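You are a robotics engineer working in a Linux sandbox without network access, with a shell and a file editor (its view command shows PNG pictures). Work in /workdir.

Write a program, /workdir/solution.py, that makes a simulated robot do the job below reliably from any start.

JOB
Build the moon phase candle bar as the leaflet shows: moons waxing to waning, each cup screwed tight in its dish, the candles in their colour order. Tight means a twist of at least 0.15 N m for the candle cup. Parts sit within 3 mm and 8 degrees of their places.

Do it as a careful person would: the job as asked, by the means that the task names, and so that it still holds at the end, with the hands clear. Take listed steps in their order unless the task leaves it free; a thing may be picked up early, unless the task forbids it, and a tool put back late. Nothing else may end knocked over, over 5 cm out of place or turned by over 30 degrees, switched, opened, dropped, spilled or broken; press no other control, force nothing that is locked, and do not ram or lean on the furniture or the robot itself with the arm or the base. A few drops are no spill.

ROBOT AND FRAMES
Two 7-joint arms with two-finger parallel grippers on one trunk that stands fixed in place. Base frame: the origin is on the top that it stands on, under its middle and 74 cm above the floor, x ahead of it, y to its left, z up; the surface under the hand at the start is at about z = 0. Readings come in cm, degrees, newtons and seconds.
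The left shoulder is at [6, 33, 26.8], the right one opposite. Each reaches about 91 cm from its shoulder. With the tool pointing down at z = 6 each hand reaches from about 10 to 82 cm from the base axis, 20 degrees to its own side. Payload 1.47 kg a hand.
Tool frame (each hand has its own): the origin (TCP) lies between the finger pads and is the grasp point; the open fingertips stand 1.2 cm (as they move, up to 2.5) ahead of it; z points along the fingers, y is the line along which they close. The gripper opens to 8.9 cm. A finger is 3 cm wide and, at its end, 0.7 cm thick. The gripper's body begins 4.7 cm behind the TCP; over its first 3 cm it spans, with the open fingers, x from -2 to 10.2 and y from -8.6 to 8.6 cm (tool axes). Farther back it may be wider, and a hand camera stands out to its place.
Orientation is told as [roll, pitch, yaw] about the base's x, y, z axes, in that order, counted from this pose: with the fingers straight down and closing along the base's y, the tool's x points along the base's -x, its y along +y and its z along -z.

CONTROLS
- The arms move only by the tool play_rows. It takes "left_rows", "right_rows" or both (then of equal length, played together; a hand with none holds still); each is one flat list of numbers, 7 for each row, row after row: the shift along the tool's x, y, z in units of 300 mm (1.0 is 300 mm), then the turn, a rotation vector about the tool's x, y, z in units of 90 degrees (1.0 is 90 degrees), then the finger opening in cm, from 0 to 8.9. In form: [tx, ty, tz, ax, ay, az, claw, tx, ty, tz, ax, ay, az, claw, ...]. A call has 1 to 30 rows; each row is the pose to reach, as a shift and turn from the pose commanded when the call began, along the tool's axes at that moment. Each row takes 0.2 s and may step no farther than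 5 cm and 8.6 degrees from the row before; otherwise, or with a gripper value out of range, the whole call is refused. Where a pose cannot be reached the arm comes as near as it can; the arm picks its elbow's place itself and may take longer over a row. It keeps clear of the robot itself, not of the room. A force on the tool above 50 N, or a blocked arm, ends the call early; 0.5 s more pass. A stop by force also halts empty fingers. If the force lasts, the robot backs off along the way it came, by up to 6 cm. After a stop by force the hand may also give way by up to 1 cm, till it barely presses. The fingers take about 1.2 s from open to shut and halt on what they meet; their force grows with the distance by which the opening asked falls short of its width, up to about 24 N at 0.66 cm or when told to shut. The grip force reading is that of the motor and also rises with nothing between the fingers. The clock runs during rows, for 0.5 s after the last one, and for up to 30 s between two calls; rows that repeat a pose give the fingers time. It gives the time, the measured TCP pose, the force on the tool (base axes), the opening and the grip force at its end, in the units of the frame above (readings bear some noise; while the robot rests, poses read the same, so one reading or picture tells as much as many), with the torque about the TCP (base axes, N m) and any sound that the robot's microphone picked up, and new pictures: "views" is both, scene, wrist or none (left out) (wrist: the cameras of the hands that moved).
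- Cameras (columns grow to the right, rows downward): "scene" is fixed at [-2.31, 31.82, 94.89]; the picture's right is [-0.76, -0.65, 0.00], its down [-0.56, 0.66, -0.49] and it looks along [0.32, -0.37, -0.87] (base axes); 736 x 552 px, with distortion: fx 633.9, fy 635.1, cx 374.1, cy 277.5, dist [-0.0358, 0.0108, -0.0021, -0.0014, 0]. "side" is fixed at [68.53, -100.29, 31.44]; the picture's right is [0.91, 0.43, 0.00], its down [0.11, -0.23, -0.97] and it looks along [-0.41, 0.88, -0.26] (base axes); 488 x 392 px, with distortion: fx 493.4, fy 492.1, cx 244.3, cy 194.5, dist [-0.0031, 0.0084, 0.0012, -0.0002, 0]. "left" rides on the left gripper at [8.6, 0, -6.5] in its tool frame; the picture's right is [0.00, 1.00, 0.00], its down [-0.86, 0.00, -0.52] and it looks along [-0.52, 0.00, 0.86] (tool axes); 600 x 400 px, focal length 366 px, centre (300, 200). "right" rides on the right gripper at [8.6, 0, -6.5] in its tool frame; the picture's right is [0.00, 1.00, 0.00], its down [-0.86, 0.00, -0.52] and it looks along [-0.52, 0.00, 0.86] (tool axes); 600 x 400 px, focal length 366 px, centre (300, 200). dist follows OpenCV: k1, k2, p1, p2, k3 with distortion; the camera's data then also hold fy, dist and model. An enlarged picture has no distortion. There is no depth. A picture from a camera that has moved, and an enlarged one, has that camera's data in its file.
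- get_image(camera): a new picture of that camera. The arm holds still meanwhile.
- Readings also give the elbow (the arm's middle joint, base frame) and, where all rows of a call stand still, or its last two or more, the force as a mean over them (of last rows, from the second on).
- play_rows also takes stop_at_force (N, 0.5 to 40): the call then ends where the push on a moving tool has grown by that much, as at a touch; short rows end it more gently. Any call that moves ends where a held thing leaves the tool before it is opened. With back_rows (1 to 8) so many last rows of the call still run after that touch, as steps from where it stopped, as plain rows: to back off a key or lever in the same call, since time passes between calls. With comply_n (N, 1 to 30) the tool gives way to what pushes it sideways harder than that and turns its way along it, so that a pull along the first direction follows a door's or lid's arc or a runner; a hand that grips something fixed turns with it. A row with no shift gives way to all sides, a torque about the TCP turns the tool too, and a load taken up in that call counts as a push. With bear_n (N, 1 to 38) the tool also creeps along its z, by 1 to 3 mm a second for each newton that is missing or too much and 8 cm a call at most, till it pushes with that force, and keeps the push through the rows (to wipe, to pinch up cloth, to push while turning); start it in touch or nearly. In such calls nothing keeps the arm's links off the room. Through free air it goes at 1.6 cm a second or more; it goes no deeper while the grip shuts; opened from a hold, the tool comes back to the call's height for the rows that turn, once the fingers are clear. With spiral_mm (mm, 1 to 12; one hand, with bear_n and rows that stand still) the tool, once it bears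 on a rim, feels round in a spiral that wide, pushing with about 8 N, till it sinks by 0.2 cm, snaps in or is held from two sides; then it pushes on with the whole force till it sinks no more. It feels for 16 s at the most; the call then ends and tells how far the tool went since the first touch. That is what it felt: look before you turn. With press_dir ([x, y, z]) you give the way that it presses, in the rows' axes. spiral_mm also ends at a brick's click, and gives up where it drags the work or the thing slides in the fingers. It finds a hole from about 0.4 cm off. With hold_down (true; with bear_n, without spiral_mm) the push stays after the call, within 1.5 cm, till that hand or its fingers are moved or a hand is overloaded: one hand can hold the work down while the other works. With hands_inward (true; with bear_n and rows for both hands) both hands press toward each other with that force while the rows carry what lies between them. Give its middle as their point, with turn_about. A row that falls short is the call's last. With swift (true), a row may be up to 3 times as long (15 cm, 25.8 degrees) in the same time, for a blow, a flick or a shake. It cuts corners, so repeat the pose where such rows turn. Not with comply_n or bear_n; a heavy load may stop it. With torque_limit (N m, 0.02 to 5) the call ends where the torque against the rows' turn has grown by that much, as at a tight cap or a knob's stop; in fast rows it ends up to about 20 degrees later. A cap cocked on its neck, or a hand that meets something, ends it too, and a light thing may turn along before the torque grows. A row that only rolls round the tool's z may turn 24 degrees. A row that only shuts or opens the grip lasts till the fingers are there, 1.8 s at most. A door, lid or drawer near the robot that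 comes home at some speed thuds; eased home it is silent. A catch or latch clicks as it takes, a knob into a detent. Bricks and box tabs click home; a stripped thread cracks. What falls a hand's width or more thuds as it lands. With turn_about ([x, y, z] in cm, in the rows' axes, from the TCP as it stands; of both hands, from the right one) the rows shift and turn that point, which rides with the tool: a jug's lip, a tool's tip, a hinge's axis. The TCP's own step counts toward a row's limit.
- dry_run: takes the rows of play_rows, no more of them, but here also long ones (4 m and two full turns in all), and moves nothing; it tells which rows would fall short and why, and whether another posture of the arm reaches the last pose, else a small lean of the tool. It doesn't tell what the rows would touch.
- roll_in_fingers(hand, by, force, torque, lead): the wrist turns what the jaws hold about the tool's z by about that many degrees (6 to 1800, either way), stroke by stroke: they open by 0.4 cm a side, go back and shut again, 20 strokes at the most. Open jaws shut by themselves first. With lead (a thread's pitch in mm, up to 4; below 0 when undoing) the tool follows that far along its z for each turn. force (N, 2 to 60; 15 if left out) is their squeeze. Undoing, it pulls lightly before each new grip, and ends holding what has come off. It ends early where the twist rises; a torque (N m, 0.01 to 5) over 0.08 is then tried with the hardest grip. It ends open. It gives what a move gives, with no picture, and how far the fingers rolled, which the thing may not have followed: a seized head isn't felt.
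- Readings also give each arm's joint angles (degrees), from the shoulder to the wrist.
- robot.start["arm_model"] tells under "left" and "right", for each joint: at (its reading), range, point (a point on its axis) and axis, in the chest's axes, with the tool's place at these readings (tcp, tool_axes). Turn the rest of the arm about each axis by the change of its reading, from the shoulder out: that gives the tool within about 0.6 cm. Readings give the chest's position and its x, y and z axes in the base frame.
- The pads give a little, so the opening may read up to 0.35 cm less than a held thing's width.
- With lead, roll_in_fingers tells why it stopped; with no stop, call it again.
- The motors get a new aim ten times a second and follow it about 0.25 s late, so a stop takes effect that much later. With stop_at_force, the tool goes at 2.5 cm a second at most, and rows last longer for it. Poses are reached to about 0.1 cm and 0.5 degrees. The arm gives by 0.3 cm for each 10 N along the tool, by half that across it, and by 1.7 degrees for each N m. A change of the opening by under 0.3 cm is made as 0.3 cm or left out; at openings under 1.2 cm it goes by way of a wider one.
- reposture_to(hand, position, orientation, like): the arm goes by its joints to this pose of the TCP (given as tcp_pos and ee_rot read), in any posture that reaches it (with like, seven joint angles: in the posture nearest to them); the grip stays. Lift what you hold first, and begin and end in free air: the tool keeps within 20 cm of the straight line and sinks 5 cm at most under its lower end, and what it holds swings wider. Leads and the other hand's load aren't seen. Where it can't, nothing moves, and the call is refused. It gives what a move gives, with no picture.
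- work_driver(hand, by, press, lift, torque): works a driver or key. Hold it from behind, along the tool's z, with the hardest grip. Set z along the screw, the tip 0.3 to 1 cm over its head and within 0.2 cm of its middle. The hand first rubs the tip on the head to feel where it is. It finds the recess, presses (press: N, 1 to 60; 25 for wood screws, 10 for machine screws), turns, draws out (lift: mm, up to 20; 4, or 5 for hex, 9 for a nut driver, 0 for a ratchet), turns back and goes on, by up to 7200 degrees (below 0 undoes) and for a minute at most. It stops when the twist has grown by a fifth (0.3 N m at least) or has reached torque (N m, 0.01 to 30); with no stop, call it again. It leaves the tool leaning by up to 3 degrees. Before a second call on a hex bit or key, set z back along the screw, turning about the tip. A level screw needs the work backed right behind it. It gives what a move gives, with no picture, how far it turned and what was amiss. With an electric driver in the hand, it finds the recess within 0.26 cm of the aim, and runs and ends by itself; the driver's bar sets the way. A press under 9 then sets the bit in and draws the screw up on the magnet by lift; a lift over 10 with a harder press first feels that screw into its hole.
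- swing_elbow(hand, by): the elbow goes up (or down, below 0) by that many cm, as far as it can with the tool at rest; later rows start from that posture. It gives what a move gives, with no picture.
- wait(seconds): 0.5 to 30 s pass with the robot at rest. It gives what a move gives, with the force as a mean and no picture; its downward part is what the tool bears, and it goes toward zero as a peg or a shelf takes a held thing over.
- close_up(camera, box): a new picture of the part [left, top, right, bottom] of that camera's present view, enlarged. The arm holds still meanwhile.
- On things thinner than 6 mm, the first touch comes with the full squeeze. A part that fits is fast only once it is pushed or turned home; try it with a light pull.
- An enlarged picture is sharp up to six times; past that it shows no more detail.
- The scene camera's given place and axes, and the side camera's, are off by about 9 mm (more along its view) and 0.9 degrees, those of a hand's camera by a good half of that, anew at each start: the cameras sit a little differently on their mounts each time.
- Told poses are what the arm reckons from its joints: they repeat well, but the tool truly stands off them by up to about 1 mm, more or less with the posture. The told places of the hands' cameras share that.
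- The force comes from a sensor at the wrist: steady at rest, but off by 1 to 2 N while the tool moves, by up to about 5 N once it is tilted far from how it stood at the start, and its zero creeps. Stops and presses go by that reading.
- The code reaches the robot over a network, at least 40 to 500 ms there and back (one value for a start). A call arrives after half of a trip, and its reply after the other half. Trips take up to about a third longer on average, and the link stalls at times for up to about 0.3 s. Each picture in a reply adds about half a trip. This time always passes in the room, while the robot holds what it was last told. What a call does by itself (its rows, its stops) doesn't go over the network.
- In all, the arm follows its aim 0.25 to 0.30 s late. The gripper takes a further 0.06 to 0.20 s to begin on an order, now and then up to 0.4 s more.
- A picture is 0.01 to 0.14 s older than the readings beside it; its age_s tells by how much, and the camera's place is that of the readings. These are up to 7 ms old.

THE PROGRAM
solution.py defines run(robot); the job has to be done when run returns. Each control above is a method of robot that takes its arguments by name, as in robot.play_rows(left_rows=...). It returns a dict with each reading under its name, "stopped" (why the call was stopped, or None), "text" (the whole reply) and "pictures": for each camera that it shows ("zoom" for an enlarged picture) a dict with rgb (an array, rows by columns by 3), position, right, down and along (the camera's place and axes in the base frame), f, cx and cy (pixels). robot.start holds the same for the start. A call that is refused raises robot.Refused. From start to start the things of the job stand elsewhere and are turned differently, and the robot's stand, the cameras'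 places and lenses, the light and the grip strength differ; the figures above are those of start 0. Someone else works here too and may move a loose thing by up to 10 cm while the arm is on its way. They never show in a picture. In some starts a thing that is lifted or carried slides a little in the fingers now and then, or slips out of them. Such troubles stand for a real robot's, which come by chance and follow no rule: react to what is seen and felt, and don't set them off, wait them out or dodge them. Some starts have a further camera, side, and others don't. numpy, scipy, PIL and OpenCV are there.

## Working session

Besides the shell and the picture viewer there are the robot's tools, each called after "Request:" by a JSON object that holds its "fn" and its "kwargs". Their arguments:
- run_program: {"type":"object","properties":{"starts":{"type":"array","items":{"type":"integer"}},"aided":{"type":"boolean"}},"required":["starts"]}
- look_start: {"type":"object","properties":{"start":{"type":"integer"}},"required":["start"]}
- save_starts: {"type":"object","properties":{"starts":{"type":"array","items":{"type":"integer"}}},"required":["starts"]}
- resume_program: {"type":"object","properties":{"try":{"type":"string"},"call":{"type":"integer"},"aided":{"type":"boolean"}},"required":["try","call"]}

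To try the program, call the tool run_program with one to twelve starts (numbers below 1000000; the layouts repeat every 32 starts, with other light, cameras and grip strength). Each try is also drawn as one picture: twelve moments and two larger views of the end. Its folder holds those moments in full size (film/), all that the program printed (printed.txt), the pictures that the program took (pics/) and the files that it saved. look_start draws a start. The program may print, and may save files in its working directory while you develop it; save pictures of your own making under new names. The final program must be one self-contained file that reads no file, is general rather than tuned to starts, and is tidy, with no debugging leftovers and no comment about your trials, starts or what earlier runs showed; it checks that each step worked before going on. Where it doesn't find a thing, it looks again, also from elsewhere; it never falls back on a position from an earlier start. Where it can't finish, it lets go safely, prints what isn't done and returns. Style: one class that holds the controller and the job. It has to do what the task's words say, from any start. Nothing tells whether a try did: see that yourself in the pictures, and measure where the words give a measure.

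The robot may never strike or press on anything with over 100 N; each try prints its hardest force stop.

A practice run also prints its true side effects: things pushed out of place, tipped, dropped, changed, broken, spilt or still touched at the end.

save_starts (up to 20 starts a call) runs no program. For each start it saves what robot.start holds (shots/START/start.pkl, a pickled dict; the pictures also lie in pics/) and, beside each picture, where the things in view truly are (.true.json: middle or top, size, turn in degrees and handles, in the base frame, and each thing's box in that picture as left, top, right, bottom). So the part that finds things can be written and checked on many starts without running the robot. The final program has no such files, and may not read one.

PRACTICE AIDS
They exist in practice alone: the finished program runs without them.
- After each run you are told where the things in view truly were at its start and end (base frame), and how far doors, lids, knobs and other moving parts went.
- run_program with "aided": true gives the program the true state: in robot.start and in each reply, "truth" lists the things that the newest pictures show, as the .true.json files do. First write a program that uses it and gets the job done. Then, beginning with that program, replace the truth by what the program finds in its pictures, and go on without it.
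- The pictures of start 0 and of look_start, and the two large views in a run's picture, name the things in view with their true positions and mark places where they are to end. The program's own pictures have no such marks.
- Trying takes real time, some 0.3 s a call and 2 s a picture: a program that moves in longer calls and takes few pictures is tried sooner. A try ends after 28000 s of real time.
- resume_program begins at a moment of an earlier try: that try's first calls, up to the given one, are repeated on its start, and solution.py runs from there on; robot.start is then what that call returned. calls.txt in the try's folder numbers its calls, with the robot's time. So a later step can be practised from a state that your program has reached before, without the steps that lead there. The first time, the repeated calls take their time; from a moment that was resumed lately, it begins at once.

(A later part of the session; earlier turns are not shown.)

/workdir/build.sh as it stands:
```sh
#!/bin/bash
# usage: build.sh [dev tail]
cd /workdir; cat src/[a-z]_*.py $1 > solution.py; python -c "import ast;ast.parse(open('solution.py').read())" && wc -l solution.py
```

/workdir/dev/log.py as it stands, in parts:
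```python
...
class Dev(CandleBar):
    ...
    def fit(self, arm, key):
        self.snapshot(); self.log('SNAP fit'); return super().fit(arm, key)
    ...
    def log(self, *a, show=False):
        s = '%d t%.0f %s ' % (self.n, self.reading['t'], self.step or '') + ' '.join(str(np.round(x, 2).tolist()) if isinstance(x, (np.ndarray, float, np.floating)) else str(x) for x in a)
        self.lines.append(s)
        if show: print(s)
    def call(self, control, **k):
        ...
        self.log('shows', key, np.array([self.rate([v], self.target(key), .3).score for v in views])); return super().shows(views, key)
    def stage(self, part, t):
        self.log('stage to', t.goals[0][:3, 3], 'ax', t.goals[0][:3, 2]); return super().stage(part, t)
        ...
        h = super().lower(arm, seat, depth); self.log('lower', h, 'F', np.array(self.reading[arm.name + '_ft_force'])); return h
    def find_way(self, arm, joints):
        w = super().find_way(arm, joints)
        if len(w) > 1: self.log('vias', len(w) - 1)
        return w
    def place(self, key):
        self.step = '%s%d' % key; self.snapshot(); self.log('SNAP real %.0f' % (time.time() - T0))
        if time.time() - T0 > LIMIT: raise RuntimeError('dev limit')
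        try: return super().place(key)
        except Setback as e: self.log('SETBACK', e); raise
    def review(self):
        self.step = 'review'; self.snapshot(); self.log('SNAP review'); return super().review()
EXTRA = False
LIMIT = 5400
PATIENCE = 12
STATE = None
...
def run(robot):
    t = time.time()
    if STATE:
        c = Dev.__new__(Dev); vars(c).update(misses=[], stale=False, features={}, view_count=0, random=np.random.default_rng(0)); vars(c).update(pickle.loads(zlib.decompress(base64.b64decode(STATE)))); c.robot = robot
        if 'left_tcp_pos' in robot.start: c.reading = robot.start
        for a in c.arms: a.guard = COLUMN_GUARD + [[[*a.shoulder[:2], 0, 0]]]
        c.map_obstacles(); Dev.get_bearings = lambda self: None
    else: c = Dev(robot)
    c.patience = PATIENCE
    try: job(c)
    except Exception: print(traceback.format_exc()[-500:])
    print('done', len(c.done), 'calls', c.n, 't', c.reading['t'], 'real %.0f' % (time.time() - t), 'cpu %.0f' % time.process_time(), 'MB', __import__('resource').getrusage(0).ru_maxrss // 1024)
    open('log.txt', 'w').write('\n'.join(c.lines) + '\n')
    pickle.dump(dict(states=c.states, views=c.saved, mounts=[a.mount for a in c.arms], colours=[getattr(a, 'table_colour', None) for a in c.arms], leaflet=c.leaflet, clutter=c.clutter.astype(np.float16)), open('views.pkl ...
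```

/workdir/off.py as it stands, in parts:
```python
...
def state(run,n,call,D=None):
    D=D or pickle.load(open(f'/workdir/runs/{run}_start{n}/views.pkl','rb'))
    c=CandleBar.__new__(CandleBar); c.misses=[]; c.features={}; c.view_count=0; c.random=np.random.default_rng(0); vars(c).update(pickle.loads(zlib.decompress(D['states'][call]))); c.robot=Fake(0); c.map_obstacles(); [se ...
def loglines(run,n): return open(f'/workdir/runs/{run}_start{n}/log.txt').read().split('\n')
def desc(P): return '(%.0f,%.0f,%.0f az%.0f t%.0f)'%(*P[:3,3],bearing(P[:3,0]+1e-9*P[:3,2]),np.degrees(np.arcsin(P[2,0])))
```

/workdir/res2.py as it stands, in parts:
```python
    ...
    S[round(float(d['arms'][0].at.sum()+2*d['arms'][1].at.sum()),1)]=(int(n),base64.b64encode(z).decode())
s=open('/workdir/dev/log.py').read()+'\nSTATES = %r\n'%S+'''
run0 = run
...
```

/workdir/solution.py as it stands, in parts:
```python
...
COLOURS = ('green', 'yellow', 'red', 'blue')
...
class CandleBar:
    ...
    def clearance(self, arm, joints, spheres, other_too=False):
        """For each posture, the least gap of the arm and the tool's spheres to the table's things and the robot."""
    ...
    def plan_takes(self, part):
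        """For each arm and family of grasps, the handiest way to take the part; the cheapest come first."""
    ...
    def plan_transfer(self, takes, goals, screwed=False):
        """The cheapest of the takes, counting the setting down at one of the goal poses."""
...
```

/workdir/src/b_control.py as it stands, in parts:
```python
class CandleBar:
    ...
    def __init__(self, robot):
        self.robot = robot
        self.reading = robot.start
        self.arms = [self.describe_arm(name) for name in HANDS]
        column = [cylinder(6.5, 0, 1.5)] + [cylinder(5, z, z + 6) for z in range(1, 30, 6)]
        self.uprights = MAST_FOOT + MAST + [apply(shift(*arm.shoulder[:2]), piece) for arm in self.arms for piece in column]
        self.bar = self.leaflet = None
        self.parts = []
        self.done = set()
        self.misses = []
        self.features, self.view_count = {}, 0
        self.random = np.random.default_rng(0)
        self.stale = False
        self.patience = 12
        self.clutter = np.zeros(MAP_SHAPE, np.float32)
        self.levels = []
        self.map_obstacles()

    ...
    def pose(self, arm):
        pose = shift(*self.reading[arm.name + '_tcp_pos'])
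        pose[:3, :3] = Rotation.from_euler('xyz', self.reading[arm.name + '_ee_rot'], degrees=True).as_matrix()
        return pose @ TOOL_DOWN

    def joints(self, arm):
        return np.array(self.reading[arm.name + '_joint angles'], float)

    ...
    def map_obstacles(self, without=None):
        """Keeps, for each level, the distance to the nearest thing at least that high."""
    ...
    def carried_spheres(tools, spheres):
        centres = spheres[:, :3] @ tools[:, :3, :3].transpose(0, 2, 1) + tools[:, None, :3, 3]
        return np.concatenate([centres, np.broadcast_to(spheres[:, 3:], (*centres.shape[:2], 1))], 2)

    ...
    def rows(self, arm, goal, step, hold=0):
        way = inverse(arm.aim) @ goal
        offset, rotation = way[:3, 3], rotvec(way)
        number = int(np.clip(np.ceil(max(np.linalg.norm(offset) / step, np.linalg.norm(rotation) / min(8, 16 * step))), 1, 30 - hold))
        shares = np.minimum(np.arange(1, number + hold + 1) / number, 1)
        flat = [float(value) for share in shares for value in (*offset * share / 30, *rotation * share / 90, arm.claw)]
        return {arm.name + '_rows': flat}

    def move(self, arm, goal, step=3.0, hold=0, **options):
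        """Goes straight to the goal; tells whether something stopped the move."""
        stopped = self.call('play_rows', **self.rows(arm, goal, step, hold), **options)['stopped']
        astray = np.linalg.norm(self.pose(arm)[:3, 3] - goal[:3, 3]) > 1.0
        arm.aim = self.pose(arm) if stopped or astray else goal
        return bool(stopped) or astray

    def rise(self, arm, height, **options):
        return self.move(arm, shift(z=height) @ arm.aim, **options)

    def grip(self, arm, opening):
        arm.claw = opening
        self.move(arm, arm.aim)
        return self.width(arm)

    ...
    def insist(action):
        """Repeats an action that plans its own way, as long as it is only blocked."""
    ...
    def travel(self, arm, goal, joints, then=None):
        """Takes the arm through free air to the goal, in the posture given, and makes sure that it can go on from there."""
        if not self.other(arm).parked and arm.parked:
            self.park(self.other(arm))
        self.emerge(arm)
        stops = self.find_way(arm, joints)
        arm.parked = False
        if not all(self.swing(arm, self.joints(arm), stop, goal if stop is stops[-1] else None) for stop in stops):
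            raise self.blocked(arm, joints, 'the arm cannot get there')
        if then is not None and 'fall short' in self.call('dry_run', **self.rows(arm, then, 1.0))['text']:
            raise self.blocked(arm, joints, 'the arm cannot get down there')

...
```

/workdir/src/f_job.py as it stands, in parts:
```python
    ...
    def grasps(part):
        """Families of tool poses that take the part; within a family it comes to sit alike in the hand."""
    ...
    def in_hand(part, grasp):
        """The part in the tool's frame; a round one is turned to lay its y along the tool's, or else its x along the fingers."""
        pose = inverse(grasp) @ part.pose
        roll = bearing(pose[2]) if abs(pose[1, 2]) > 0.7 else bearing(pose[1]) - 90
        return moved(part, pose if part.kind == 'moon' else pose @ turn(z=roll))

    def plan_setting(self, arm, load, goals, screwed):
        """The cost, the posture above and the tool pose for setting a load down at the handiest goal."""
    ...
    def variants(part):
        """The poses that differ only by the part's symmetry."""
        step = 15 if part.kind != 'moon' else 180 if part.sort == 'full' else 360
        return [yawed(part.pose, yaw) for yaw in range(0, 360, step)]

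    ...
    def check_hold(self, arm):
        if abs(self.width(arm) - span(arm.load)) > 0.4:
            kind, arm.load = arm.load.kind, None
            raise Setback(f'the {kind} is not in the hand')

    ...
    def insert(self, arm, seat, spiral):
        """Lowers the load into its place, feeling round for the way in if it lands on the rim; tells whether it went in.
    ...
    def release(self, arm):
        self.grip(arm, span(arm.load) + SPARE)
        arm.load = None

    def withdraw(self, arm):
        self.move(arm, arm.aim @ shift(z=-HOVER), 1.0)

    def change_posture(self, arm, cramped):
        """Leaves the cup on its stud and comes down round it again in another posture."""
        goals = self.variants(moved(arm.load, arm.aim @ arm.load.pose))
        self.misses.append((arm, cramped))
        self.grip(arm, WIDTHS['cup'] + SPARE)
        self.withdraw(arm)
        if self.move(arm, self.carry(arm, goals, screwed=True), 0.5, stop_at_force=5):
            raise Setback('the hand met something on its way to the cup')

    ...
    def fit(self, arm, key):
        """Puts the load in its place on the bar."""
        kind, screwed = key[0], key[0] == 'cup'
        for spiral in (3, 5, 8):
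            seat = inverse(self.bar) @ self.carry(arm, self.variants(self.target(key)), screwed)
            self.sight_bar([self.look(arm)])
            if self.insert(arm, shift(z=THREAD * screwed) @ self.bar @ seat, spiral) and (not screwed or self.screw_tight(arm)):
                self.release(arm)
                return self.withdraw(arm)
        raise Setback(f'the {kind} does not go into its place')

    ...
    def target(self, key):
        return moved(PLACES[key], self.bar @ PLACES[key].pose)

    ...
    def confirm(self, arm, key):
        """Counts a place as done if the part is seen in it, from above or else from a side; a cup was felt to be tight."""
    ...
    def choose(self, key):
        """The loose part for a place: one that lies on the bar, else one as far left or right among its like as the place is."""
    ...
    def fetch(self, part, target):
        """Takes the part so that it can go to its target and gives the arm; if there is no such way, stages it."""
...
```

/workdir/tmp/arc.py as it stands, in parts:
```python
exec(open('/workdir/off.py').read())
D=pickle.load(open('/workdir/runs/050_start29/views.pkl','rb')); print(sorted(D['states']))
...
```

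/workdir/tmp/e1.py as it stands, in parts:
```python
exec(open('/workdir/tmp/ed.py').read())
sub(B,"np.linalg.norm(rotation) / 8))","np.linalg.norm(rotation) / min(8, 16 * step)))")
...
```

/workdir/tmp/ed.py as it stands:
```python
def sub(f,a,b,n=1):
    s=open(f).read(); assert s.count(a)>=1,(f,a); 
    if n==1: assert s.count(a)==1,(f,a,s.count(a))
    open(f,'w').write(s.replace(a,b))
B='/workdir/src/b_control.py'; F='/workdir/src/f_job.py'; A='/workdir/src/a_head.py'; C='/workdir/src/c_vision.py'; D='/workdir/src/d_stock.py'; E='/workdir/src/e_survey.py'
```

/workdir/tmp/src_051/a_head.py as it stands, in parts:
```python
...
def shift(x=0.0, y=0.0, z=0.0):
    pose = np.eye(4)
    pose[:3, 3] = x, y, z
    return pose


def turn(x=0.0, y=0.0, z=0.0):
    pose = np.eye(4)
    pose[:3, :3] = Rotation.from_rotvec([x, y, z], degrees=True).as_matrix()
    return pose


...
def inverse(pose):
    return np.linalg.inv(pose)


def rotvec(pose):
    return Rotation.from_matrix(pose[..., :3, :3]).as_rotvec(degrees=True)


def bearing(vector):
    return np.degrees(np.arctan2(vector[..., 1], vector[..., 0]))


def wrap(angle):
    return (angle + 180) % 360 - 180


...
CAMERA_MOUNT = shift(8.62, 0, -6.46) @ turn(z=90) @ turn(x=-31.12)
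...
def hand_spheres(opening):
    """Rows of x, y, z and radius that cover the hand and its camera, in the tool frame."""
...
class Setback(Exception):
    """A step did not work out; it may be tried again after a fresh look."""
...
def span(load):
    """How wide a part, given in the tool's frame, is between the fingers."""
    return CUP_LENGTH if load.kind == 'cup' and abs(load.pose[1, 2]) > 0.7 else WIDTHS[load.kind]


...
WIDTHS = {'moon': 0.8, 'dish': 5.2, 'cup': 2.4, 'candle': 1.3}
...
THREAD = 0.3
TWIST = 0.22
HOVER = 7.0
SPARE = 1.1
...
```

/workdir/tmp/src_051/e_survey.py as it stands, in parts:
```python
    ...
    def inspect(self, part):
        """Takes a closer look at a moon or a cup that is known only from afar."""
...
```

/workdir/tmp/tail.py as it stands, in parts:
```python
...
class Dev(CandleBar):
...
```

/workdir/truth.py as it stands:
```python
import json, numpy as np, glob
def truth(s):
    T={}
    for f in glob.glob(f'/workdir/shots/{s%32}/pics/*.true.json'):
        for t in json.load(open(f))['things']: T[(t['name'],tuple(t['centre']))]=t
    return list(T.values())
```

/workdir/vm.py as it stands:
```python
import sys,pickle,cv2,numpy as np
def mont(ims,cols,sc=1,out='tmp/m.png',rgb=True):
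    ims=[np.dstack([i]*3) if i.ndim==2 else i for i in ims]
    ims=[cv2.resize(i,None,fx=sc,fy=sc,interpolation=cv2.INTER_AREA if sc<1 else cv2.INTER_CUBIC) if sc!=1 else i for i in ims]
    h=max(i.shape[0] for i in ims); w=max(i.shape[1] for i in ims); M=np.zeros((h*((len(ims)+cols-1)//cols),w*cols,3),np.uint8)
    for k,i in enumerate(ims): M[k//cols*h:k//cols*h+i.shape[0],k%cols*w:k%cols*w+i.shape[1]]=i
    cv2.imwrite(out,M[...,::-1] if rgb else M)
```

Request:
{"fn": "run_program", "kwargs": {"starts": [29,22]}}

```text
start 29: the program ran to its end; ended at 342 s after 157 calls; force stops 0; side effects: none; picture: runs/052_start29/film.png
truly, at the start (base frame, cm): candle bar middle [21.1, -10.5, 1.7], turned -97.0 degrees; crescent moon middle [34.2, 13.2, 4.1], turned -91.0 degrees; half moon middle [34.6, -39.9, 4.1], turned 90.0 degrees; gibbous moon middle [34.4, 24.4, 4.1], turned -91.0 degrees; full moon middle [34.3, 19.4, 4.1], turned -91.0 degrees; gibbous moon middle [34.6, -34.0, 4.1], turned -90.0 degrees; half moon middle [34.1, 8.7, 4.1], turned 89.0 degrees; crescent moon middle [34.6, -27.0, 4.1], turned -90.0 degrees; drip dish middle [42.9, 11.6, 0.6], turned 52.0 degrees; drip dish middle [6.1, 19.0, 0.6], turned -32.0 degrees; drip dish middle [9.4, -48.9, 0.6], turned -120.0 degrees; drip dish middle [23.4, -43.8, 0.6], turned 43.0 degrees; chime candle middle [34.0, -10.9, 5.6], turned -93.0 degrees; chime candle middle [34.3, -5.7, 5.6], turned -93.0 degrees; chime candle middle [33.8, -16.1, 5.6], turned -93.0 degrees; chime candle middle [34.5, -0.5, 5.6], turned -93.0 degrees
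truly, at the end (base frame, cm): candle bar middle [21.1, -10.5, 1.7], turned -97.0 degrees; crescent moon middle [34.2, 13.2, 4.1], turned -91.0 degrees; half moon middle [34.6, -39.9, 4.1], turned 90.0 degrees; gibbous moon middle [34.4, 24.4, 4.1], turned -91.0 degrees; full moon middle [34.3, 19.4, 4.1], turned -91.0 degrees; gibbous moon middle [34.6, -34.0, 4.1], turned -90.0 degrees; half moon middle [34.1, 8.7, 4.1], turned 89.0 degrees; crescent moon middle [34.6, -27.0, 4.1], turned -90.0 degrees; drip dish middle [42.9, 11.6, 0.6], turned 52.0 degrees; drip dish middle [6.1, 19.0, 0.6], turned -32.0 degrees; drip dish middle [16.8, -25.0, 2.7], turned 8.0 degrees; drip dish middle [23.4, -43.8, 0.6], turned 43.0 degrees; chime candle middle [34.0, -10.9, 5.6], turned -93.0 degrees; chime candle middle [34.3, -5.7, 5.6], turned -93.0 degrees; chime candle middle [33.8, -16.1, 5.6], turned -93.0 degrees; chime candle middle [34.5, -0.5, 5.6], turned -93.0 degrees
154 t179 cup3 seat [16.85, -25.05, 6.79] az -37.9 [113.0, -40.0, -52.0, 171.0, 135.0, -46.0, -39.0]
156 t181 cup3 dry -160 ["right hand would fall short: row 21 (row 21: the arm would meet the robot's body; short by 0.0 cm and 5.0 degrees; no clear posture reaches the last pose from here; it does with the tool turned by [-8"]
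157 t181 cup3 dry 60 ["right hand would fall short: row 1, 2, 3, 4, 5, 6, 7, 8 (row 1: the arm would meet the robot's body; short by 0.2 cm and 5.0 degrees; another posture of the arm reaches the last pose)"]
161 t192 cup3 stroke 120 False False 2.32 120.0 120.0 [0.01, -0.05, -0.29] T [0.0, 0.02, 0.0] F [0.0, -0.1, 0.2] T [0.04, -0.03, 0.02] F [1.1, -3.6, 0.9]
206 t306 cup3 stroke 120 False True 2.35 15.8 1093.3 [-0.04, 0.0, -0.22] T [-0.01, -0.04, 0.06] F [-0.5, -0.2, 0.2] T [0.0, 0.01, -0.11] F [-0.3, 0.1, 0.1]
207 t307 cup3 rest T [-0.1, -0.08, 0.07] F [-1.0, 0.4, 0.8]
210 t313 cup3 regrip T [0.15, -0.01, -0.03] F [0.8, -0.3, -0.2]
211 t314 cup3 more 1.5 T [-0.06, -0.03, 0.26] F [-1.1, -0.6, 1.3]
212 t315 cup3 more 3.0 T [0.18, 0.04, 0.18] F [0.4, -0.8, -0.1]
213 t316 cup3 more 4.5 T [0.08, 0.0, 0.24] F [-0.5, -0.6, 0.0]
214 t317 cup3 more 6.0 T [0.02, -0.02, 0.27] F [-0.3, -1.0, 0.4]
215 t318 cup3 more 7.5 T [0.04, 0.01, 0.24] F [-0.3, -0.8, 0.5]
216 t320 cup3 more 9.0 T [0.0, -0.02, 0.22] F [-0.2, -0.7, 0.2]
217 t321 cup3 more 10.5 T [0.01, 0.01, 0.22] F [-0.1, -0.8, 0.1]
218 t322 cup3 more 12.0 T [0.07, 0.02, 0.18] F [-0.4, -0.6, 0.2]
221 t338 cup3 final 10.0 the twist at the wrist rose to the torque asked for [0.07, -0.04, -0.07] [0.02, -0.06, -21.5]
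done 2 calls 224 t 341.7 real 784 cpu 14 MB 230

start 22: the program ran to its end; ended at 584 s after 282 calls; force stops 0; side effects: none; picture: runs/052_start22/film.png
truly, at the start (base frame, cm): candle bar middle [21.6, -19.7, 1.7], turned -86.0 degrees; crescent moon middle [33.1, 3.0, 4.1], turned -91.0 degrees; half moon middle [36.8, -55.0, 4.1], turned 94.0 degrees; gibbous moon middle [33.2, 14.2, 4.1], turned -91.0 degrees; full moon middle [33.1, 9.1, 4.1], turned -91.0 degrees; gibbous moon middle [36.4, -49.1, 4.1], turned -86.0 degrees; half moon middle [33.0, -1.5, 4.1], turned 89.0 degrees; crescent moon middle [35.9, -42.1, 4.1], turned -86.0 degrees; drip dish middle [20.1, 13.6, 0.6], turned 172.0 degrees; drip dish middle [41.4, 9.0, 0.6], turned -89.0 degrees; drip dish middle [16.2, -49.4, 0.6], turned 53.0 degrees; drip dish middle [4.9, -42.0, 0.6], turned 16.0 degrees; chime candle middle [33.8, -21.4, 5.6], turned -92.0 degrees; chime candle middle [33.9, -16.2, 5.6], turned -92.0 degrees; chime candle middle [33.7, -26.6, 5.6], turned -92.0 degrees; chime candle middle [34.1, -11.0, 5.6], turned -92.0 degrees
truly, at the end (base frame, cm): candle bar middle [21.6, -19.7, 1.7], turned -86.0 degrees; crescent moon middle [33.1, 3.0, 4.1], turned -91.0 degrees; half moon middle [36.8, -55.0, 4.1], turned 94.0 degrees; gibbous moon middle [33.2, 14.2, 4.1], turned -91.0 degrees; full moon middle [33.1, 9.1, 4.1], turned -91.0 degrees; gibbous moon middle [36.4, -49.1, 4.1], turned -86.0 degrees; half moon middle [33.0, -1.5, 4.1], turned 89.0 degrees; crescent moon middle [35.9, -42.1, 4.1], turned -86.0 degrees; drip dish middle [20.1, 13.6, 0.6], turned 172.0 degrees; drip dish middle [41.4, 9.0, 0.6], turned -89.0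 degrees; drip dish middle [20.2, -34.8, 2.7], turned 131.0 degrees; drip dish middle [19.6, -24.8, 2.7], turned 79.0 degrees; chime candle middle [33.8, -21.4, 5.6], turned -92.0 degrees; chime candle middle [33.9, -16.2, 5.6], turned -92.0 degrees; chime candle middle [33.7, -26.6, 5.6], turned -92.0 degrees; chime candle middle [34.1, -11.0, 5.6], turned -92.0 degrees
154 t173 cup2 seat [19.45, -24.87, 6.74] az 33.6 [-25.0, -20.0, 44.0, 163.0, -155.0, -35.0, 142.0]
156 t174 cup2 dry -160 ["right hand would fall short: row 21 (row 21: the arm would meet the robot's body; short by 0.0 cm and 7.0 degrees; no clear posture reaches the last pose from here; it does with the tool turned by [-1"]
157 t174 cup2 dry 60 ["right hand would fall short: row 6, 7, 8 (row 6: the arm would meet the robot's body; short by 0.0 cm and 6.0 degrees; another posture of the arm reaches the last pose)"]
161 t185 cup2 stroke 120 False False 2.21 120.1 120.1 [0.08, 0.06, -0.13] T [0.0, 0.1, 0.0] F [-0.5, -0.5, 4.2] T [0.03, 0.06, -0.01] F [-0.2, 2.5, 5.5]
206 t290 cup2 stroke 120 False True 2.28 15.2 1095.4 [0.04, 0.04, -0.21] T [0.06, 0.05, 0.04] F [0.4, -0.6, 0.2] T [0.04, 0.02, 0.05] F [0.0, -0.2, 0.0]
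207 t291 cup2 rest T [0.04, 0.06, 0.06] F [-0.1, 0.5, -0.1]
210 t314 cup2 final 10.0 the twist at the wrist rose to the torque asked for [0.03, -0.04, -0.05] [0.21, -0.1, -13.6]
275 t433 cup3 seat [20.15, -34.83, 6.69] az -116.6 [37.0, -20.0, -34.0, 165.0, 160.0, -34.0, -42.0]
277 t434 cup3 dry -160 ['every row is in reach']
278 t434 cup3 dry 60 ["right hand would fall short: row 6, 7, 8 (row 6: the arm would meet the robot's body; short by 0.0 cm and 9.0 degrees; no clear posture reaches the last pose from here; it does with the tool turned by"]
282 t444 cup3 stroke 120 False False 2.24 119.8 119.8 [0.0, -0.02, 0.05] T [0.01, 0.09, -0.03] F [0.6, 0.0, 0.4] T [0.01, 0.03, 0.01] F [-0.1, -4.8, 0.4]
327 t549 cup3 stroke 120 False True 2.28 20.6 1099.8 [0.04, 0.0, 0.1] T [0.04, 0.07, 0.01] F [0.6, -0.5, 0.3] T [0.0, 0.08, 0.01] F [0.7, -0.6, 0.0]
328 t550 cup3 rest T [0.03, 0.09, 0.08] F [0.4, 0.2, 0.4]
331 t555 cup3 regrip T [0.09, 0.18, -0.12] F [0.7, 0.1, 0.1]
332 t556 cup3 more 1.5 T [0.04, 0.12, 0.21] F [0.4, 0.2, 0.4]
333 t557 cup3 more 3.0 T [0.01, 0.12, 0.28] F [0.6, 0.0, 0.1]
334 t558 cup3 more 4.5 T [0.0, 0.08, 0.29] F [0.6, 0.0, 0.0]
335 t559 cup3 more 6.0 T [0.0, 0.1, 0.38] F [0.9, -0.2, 0.3]
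336 t560 cup3 more 7.5 T [0.0, 0.05, 0.3] F [0.5, 0.1, 0.2]
337 t561 cup3 more 9.0 T [0.01, 0.11, 0.34] F [0.9, -0.3, 0.1]
338 t562 cup3 more 10.5 T [0.0, 0.15, 0.34] F [0.9, 0.1, 0.0]
339 t563 cup3 more 12.0 T [0.03, 0.09, 0.29] F [1.3, 2.6, 0.0]
342 t579 cup3 final 27.0 the twist at the wrist rose to the torque asked for [0.02, 0.08, -0.03] [0.19, 0.1, -6.5]
done 4 calls 345 t 583.1 real 1336 cpu 29 MB 264
```

```bash
cd /workdir; cat > tmp/e2.py <<'EOF'
exec(open('/workdir/tmp/ed.py').read())
sub(B,"""        if then is not None and 'fall short' in self.call('dry_run', **self.rows(arm, then, 1.0))['text']:
""","""        if then is not None and not self.reaches(arm, then):
""")
sub(B,"""    def rise(self, arm, height, **options):
""","""    def reaches(self, arm, goal):
        return 'fall short' not in self.call('dry_run', **self.rows(arm, goal, 1.0))['text']

    def rise(self, arm, height, **options):
""")
sub(A,"""        self.done = set()
""","""        self.done = set()
        self.turned = {}  # how far each cup has been screwed that is on its stud but not yet tight
""")
s=open(F).read()
a,b=s.index("    def change_posture("),s.index("    def stage(")
s=s[:a]+'''    def roll(self, arm, by, torque=TWIST):
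        """Rolls the cup in the fingers; gives the angle and why it ended early."""
        reply = self.call('roll_in_fingers', hand=arm.name, by=by, force=20, torque=torque, lead=float(np.sign(by)))
        arm.aim = self.pose(arm)
        return abs(reply['fingers rolled']), reply['stopped'] or ''

    def stroke(self, arm, seat, overdue):
        """Like roll, but one stroke that ends at the seat and keeps to its axis. Only the tightening is left to roll."""
        room = next((angle for angle in range(120, 30, -20) if self.reaches(arm, seat @ turn(z=-angle))), 0)
        start = seat @ turn(z=-room) @ shift(z=-0.05)
        if not room or self.move(arm, start):
            return 0.0, 'no room'
        self.grip(arm, WIDTHS['cup'] - 0.8)
        seated = self.move(arm, seat, 0.35, torque_limit=0.7 * TWIST)
        angle = rotvec(inverse(start) @ self.pose(arm))[2]
        self.grip(arm, WIDTHS['cup'] + SPARE)
        if not seated and not overdue:
            return angle, ''
        self.move(arm, seat @ turn(z=-room / 2 - 20))
        more, stop = self.roll(arm, 40)
        return angle + more, stop

    def screw_tight(self, arm, key):
        """Turns the cup on its stud till the twist rises at the thread's end; if it does not, the cup is lifted off again."""
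        seat, posture = arm.aim, self.joints(arm)
        cramped = key in self.turned or abs(posture[4]) > 100
        rolled = self.turned.get(key, 0.0)
        self.grip(arm, WIDTHS['cup'] + SPARE)
        for _ in range(45):
            angle, stop = self.stroke(arm, seat, rolled > 1150) if cramped else self.roll(arm, 1700 - rolled)
            rolled = self.turned[key] = rolled + angle
            if 'twist' in stop or rolled > 1600:
                break
            if stop and cramped:
                self.misses.append((arm, posture))
                raise Setback('the arm has no room to screw the cup')
            cramped = cramped or bool(stop)
        tight = 'twist' in stop and rolled > 900
        if not tight:
            if 'twist' in stop:
                self.turned[key] -= self.roll(arm, -rolled - 180, 2 * TWIST)[0]
            self.lift_off(arm, seat)
        del self.turned[key]
        return tight

    def lift_off(self, arm, seat):
        self.grip(arm, WIDTHS['cup'] + SPARE)
        self.move(arm, seat)
        self.grip(arm, WIDTHS['cup'] - 0.8)
        if self.rise(arm, HOVER, step=0.3, stop_at_force=6):
            self.release(arm)
            raise Setback('the cup neither tightens nor comes off')

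    def return_to(self, cup):
        """Readies the handier arm for a cup that was left on its stud, as if it had just let go of it."""
        self.map_obstacles()
        load = self.in_hand(cup, next(self.grasps(cup))[1][0])
        arm = min(self.arms, key=lambda arm: self.plan_setting(arm, load, self.variants(cup), True)[0])
        self.grip(arm, span(load) + SPARE)
        arm.load, arm.source = load, cup
        return arm

'''+s[b:]
open(F,'w').write(s)
sub(F,"""            if self.insert(arm, shift(z=THREAD * screwed) @ self.bar @ seat, spiral) and (not screwed or self.screw_tight(arm)):
                self.release(arm)
                return self.withdraw(arm)
""","""            seat = shift(z=THREAD * screwed) @ self.bar @ seat
            if key in self.turned and self.move(arm, seat, 0.5, stop_at_force=5):
                raise Setback('the hand met something on its way to the cup')
            if (key in self.turned or self.insert(arm, seat, spiral)) and (not screwed or self.screw_tight(arm, key)):
                self.release(arm)
                return self.withdraw(arm)
            self.check_hold(arm)
""")
sub(F,"""    def place(self, key):
        part = self.choose(key)
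        for _ in range(4):
            self.inspect(part)
            arm = self.insist(lambda: self.fetch(part, self.target(key)))
            if arm:
                self.fit(arm, key)
                return self.confirm(arm, key)
        raise Setback(f'the {part.kind} could not be brought within reach')
""","""    def bring(self, key):
        \"\"\"Gets the part for a place into a hand, and gives that arm.\"\"\"
        part = self.choose(key)
        for _ in range(4):
            self.inspect(part)
            arm = self.insist(lambda: self.fetch(part, self.target(key)))
            if arm:
                return arm
        raise Setback(f'the {part.kind} could not be brought within reach')

    def place(self, key):
        arm = self.return_to(self.target(key)) if key in self.turned else self.bring(key)
        self.fit(arm, key)
        self.confirm(arm, key)
""")
L='/workdir/dev/log.py'
sub(L,"vars(c).update(misses=[], stale=False,","vars(c).update(misses=[], turned={}, stale=False,")
sub(L,"    def find_way(self","""    def stroke(self, arm, seat, overdue):
        r = super().stroke(arm, seat, overdue); self.log('stroke', r[0], r[1][:20], (self.pose(arm) - seat)[:3, 3]); return r
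    def find_way(self""")
sub('/workdir/off.py',"c.misses=[];","c.misses=[]; c.turned={};")
EOF
python tmp/e2.py; ./build.sh; cat > tmp/t1.py <<'EOF'
exec(open('/workdir/off.py').read())
# planning time and feasibility with the finer stroke route, on all saved cup fits
import glob
for n in range(22,32):
    D=pickle.load(open(f'/workdir/runs/050_start{n}/views.pkl','rb')); L=loglines('050',n)
    c=state('050',n,max(int(l.split()[0]) for l in L if 'dish3 SNAP real' in l),D); c.done|={('dish',3)}; c.parts=[p for p in c.parts if p.kind!='dish']; c.map_obstacles()
    out=[]; t=time.time()
    for i in range(4):
        cup=c.target(('cup',i)); load=c.in_hand(cup,next(c.grasps(cup))[1][0])
        r=[c.plan_setting(a,load,c.variants(cup),True) for a in c.arms]
        k=int(np.argmin([x[0] for x in r])); cost,q,seat=r[k]
        away=bearing(cup.pose[:3,3]-c.arms[k].shoulder)
        out.append('%s%.1f%s(d%.0f az%.0f)'%('LR'[k],cost,'f' if abs(q[4])>100 else '',np.linalg.norm((cup.pose[:3,3]-c.arms[k].shoulder)[:2]),wrap(bearing(seat[:3,0])-away)))
    print(n,*out,'%.1fs'%(time.time()-t))
EOF
python tmp/t1.py
```

```text
1502 solution.py
22 L0.2(d40 az-59) L0.3(d50 az-102) R2.8f(d16 az2) R3.0f(d14 az-109) 2.2s
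23 R0.1(d52 az-86) R0.3(d43 az-97) R0.3(d34 az-105) R0.2(d26 az-93) 1.9s
24 L0.2(d50 az-98) R2.6f(d17 az9) R2.7f(d17 az-122) R1.9(d21 az-170) 2.5s
25 L0.1(d44 az-13) L0.1(d53 az-23) L0.1(d62 az-19) R1.3(d21 az-37) 2.1s
26 L2.6f(d19 az20) L2.6f(d18 az-129) R0.3(d56 az-75) L0.1(d28 az-39) 2.1s
27 L0.1(d49 az-28) L0.3(d58 az-8) R2.6f(d17 az-128) R2.4f(d19 az23) 2.2s
28 L0.2(d40 az-20) R0.2(d28 az-85) L0.3(d58 az-8) R2.5f(d16 az6) 1.9s
29 L0.2(d32 az-20) L0.3(d40 az-27) L0.3(d50 az-97) R3.5f(d13 az-105) 1.9s
30 L0.1(d26 az-20) R0.2(d40 az-90) R0.3(d31 az-81) R0.2(d24 az-81) 1.9s
31 L0.1(d29 az-37) R0.3(d38 az-89) L0.1(d46 az-22) L0.3(d56 az-18) 1.6s
Traceback (most recent call last):
  File "/workdir/tmp/e2.py", line 11, in <module>
    sub(A,"""        self.done = set()
    ~~~^^^^^^^^^^^^^^^^^^^^^^^^^^^^^^^
    ""","""        self.done = set()
    ^^^^^^^^^^^^^^^^^^^^^^^^^^^^^^^^
            self.turned = {}  # how far each cup has been screwed that is on its stud but not yet tight
            ^^^^^^^^^^^^^^^^^^^^^^^^^^^^^^^^^^^^^^^^^^^^^^^^^^^^^^^^^^^^^^^^^^^^^^^^^^^^^^^^^^^^^^^^^^^
    """)
    ^^^^
  File "<string>", line 2, in sub
AssertionError: ('/workdir/src/a_head.py', '        self.done = set()\n')
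```

```bash
cd /workdir; python - <<'EOF'
s=open('tmp/e2.py').read()
a=s.index('sub(B,"""        if then'); b=s.index('sub(A,"""        self.done')
s=s[:a]+s[b:].replace('sub(A,"""        self.done','sub(B,"""        self.done')
s+='''
sub(F,"for roll in range(-120, 0, 30) if screwed]","for roll in (-90, -60, -30) if screwed]")
sub(F,"""            cameras = np.array([[seat @ turn(z=-roll) @ CAMERA_MOUNT for roll in range(0, 121, 30)] for seat in seats])
            costs += np.maximum(0, 13 - np.linalg.norm(cameras[..., :2, 3] - arm.shoulder[:2], axis=2).min(1))
""","""            costs += [self.crowding(arm, seat) for seat in seats]
""")
sub(F,"""    def plan_setting(self""","""    def crowding(self, arm, seat):
        \\"\\"\\"A cost for how near the hand and its camera come to the arm's column in a stroke that ends at the seat.\\"\\"\\"
        tools = np.array([seat @ turn(z=-roll) for roll in range(0, 91, 15)])
        spheres = self.carried_spheres(tools, hand_spheres(WIDTHS['cup'] + SPARE))
        gaps = np.linalg.norm(spheres[..., :2] - arm.shoulder[:2], axis=2) - spheres[..., 3]
        return 6 * max(0, 7.3 - gaps.min()) + max(0, 10.5 - gaps[:, -1].min())

    def plan_setting(self""")
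'''
open('tmp/e2.py','w').write(s)
EOF
python tmp/e2.py; ./build.sh; python tmp/t1.py
```

```text
1544 solution.py
22 R0.1(d31 az-78) L0.2(d50 az3) R2.0f(d16 az-118) R2.5f(d14 az-109) 1.9s
23 R0.1(d52 az-56) L0.2(d34 az7) R0.2(d34 az-105) L0.1(d51 az-9) 1.7s
24 L0.2(d50 az-98) R2.1f(d17 az-126) R2.1f(d17 az28) R2.2(d21 az-170) 2.2s
25 R0.1(d34 az-98) R0.1(d27 az-85) L0.1(d62 az-4) R1.2(d21 az-37) 1.9s
26 L2.4f(d19 az-130) L2.2f(d18 az36) R0.2(d56 az-90) R0.1(d47 az-87) 1.9s
27 L0.1(d49 az2) L0.1(d58 az-8) R2.1f(d17 az-128) R2.2f(d19 az38) 2.0s
28 L0.2(d40 az10) R0.2(d28 az-100) L0.3(d58 az22) R2.1f(d16 az-114) 1.8s
29 L0.2(d32 az10) R0.2(d31 az-87) L0.3(d50 az23) R3.4f(d13 az-60) 1.8s
30 L0.1(d26 az-20) L0.2(d35 az-11) R0.2(d31 az-96) R0.1(d24 az-81) 1.8s
31 L0.1(d29 az-37) L0.2(d37 az18) R0.1(d30 az-95) L0.2(d56 az-123) 1.6s
```

```bash
cd /workdir; cat > tmp/t2.py <<'EOF'
exec(open('/workdir/off.py').read())
for n in (22,29):
    D=pickle.load(open(f'/workdir/runs/050_start{n}/views.pkl','rb')); L=loglines('050',n)
    c=state('050',n,max(int(l.split()[0]) for l in L if 'dish3 SNAP real' in l),D); c.done|={('dish',3)}|{('cup',i) for i in range(4)}; c.parts=[p for p in c.parts if p.kind=='candle']
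    for i in range(4):
        key=('candle',i); part=[p for p in c.parts if p.sort==COLOURS[i]][0]; c.map_obstacles(part)
        tr=c.plan_transfer(c.plan_takes(part),c.variants(c.target(key)))
        cost,q,seat=c.plan_setting(tr.arm,tr.load,tr.goals,False)
        print(n,key,tr.arm.name,round(tr.cost,1),desc(seat),q.round(),c.clearance(tr.arm,q[None],hand_spheres(2.4)))
        c.parts.remove(part) if False else None; c.parts=[p for p in c.parts if p is not part]; c.done.add(key)
    cup=c.target(('cup',3)); c.done-={k for k in c.done if k[0]=='candle' or k==('cup',3)}; c.grip=lambda *a:None
    a=c.return_to(cup); print(a.name,a.load.pose.round(2)[:3])
EOF
python tmp/t2.py; cat > tmp/inject.py <<'EOF'

stroke0 = Dev.stroke
def stroke(c, arm, seat, overdue):
    c.strokes = getattr(c, 'strokes', 0) + (np.linalg.norm((seat[:3, 3] - arm.shoulder)[:2]) > 17.5)
    if c.strokes == 4:
        c.strokes += 1; c.log('INJECTED', show=True); return 0.0, 'no room'
    return stroke0(c, arm, seat, overdue)
Dev.stroke = stroke
LIMIT = 5700
EOF
cat dev/log.py tmp/inject.py > tmp/tail.py; ./build.sh tmp/tail.py; python -m pyflakes solution.py 2>/dev/null | head; cp -r src tmp/src_053
```

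```text
22 ('candle', 0) right 0.0 (18,-5,12 az64 t0) [ 66. -30.  -0. 151.   0.  59.   3.] [10.8]
22 ('candle', 1) right 0.0 (19,-15,12 az49 t0) [ 55. -53.  -0. 163.   0.  69.   6.] [10.3]
22 ('candle', 2) right 1.0 (20,-25,13 az34 t-20) [ 32. -46.   0. 158.  -0.  88.  -1.] [7.76]
22 ('candle', 3) right 1.0 (20,-35,13 az-11 t-20) [ -9. -50.  -0. 160.   1.  90.   3.] [6.15]
right [[-1.   -0.    0.   -0.  ]
 [-0.    1.    0.    0.  ]
 [ 0.    0.   -1.    2.39]]
29 ('candle', 0) right 0.0 (21,5,12 az67 t0) [ 69. -10.  -0. 134.   0.  56.   1.] [10.08]
29 ('candle', 1) right 0.0 (19,-5,12 az67 t0) [ 64. -30.  -0. 151.   0.  59.  -3.] [10.75]
29 ('candle', 2) right 0.0 (18,-15,12 az52 t0) [ 56. -55.   0. 164.   0.  71.   4.] [10.37]
29 ('candle', 3) right 1.0 (17,-25,13 az37 t-20) [ 37. -52.   0. 161.  -0.  92.  -0.] [5.39]
right [[-1.   -0.    0.   -0.  ]
 [-0.    1.    0.    0.  ]
 [ 0.    0.   -1.    2.39]]
1660 solution.py
```

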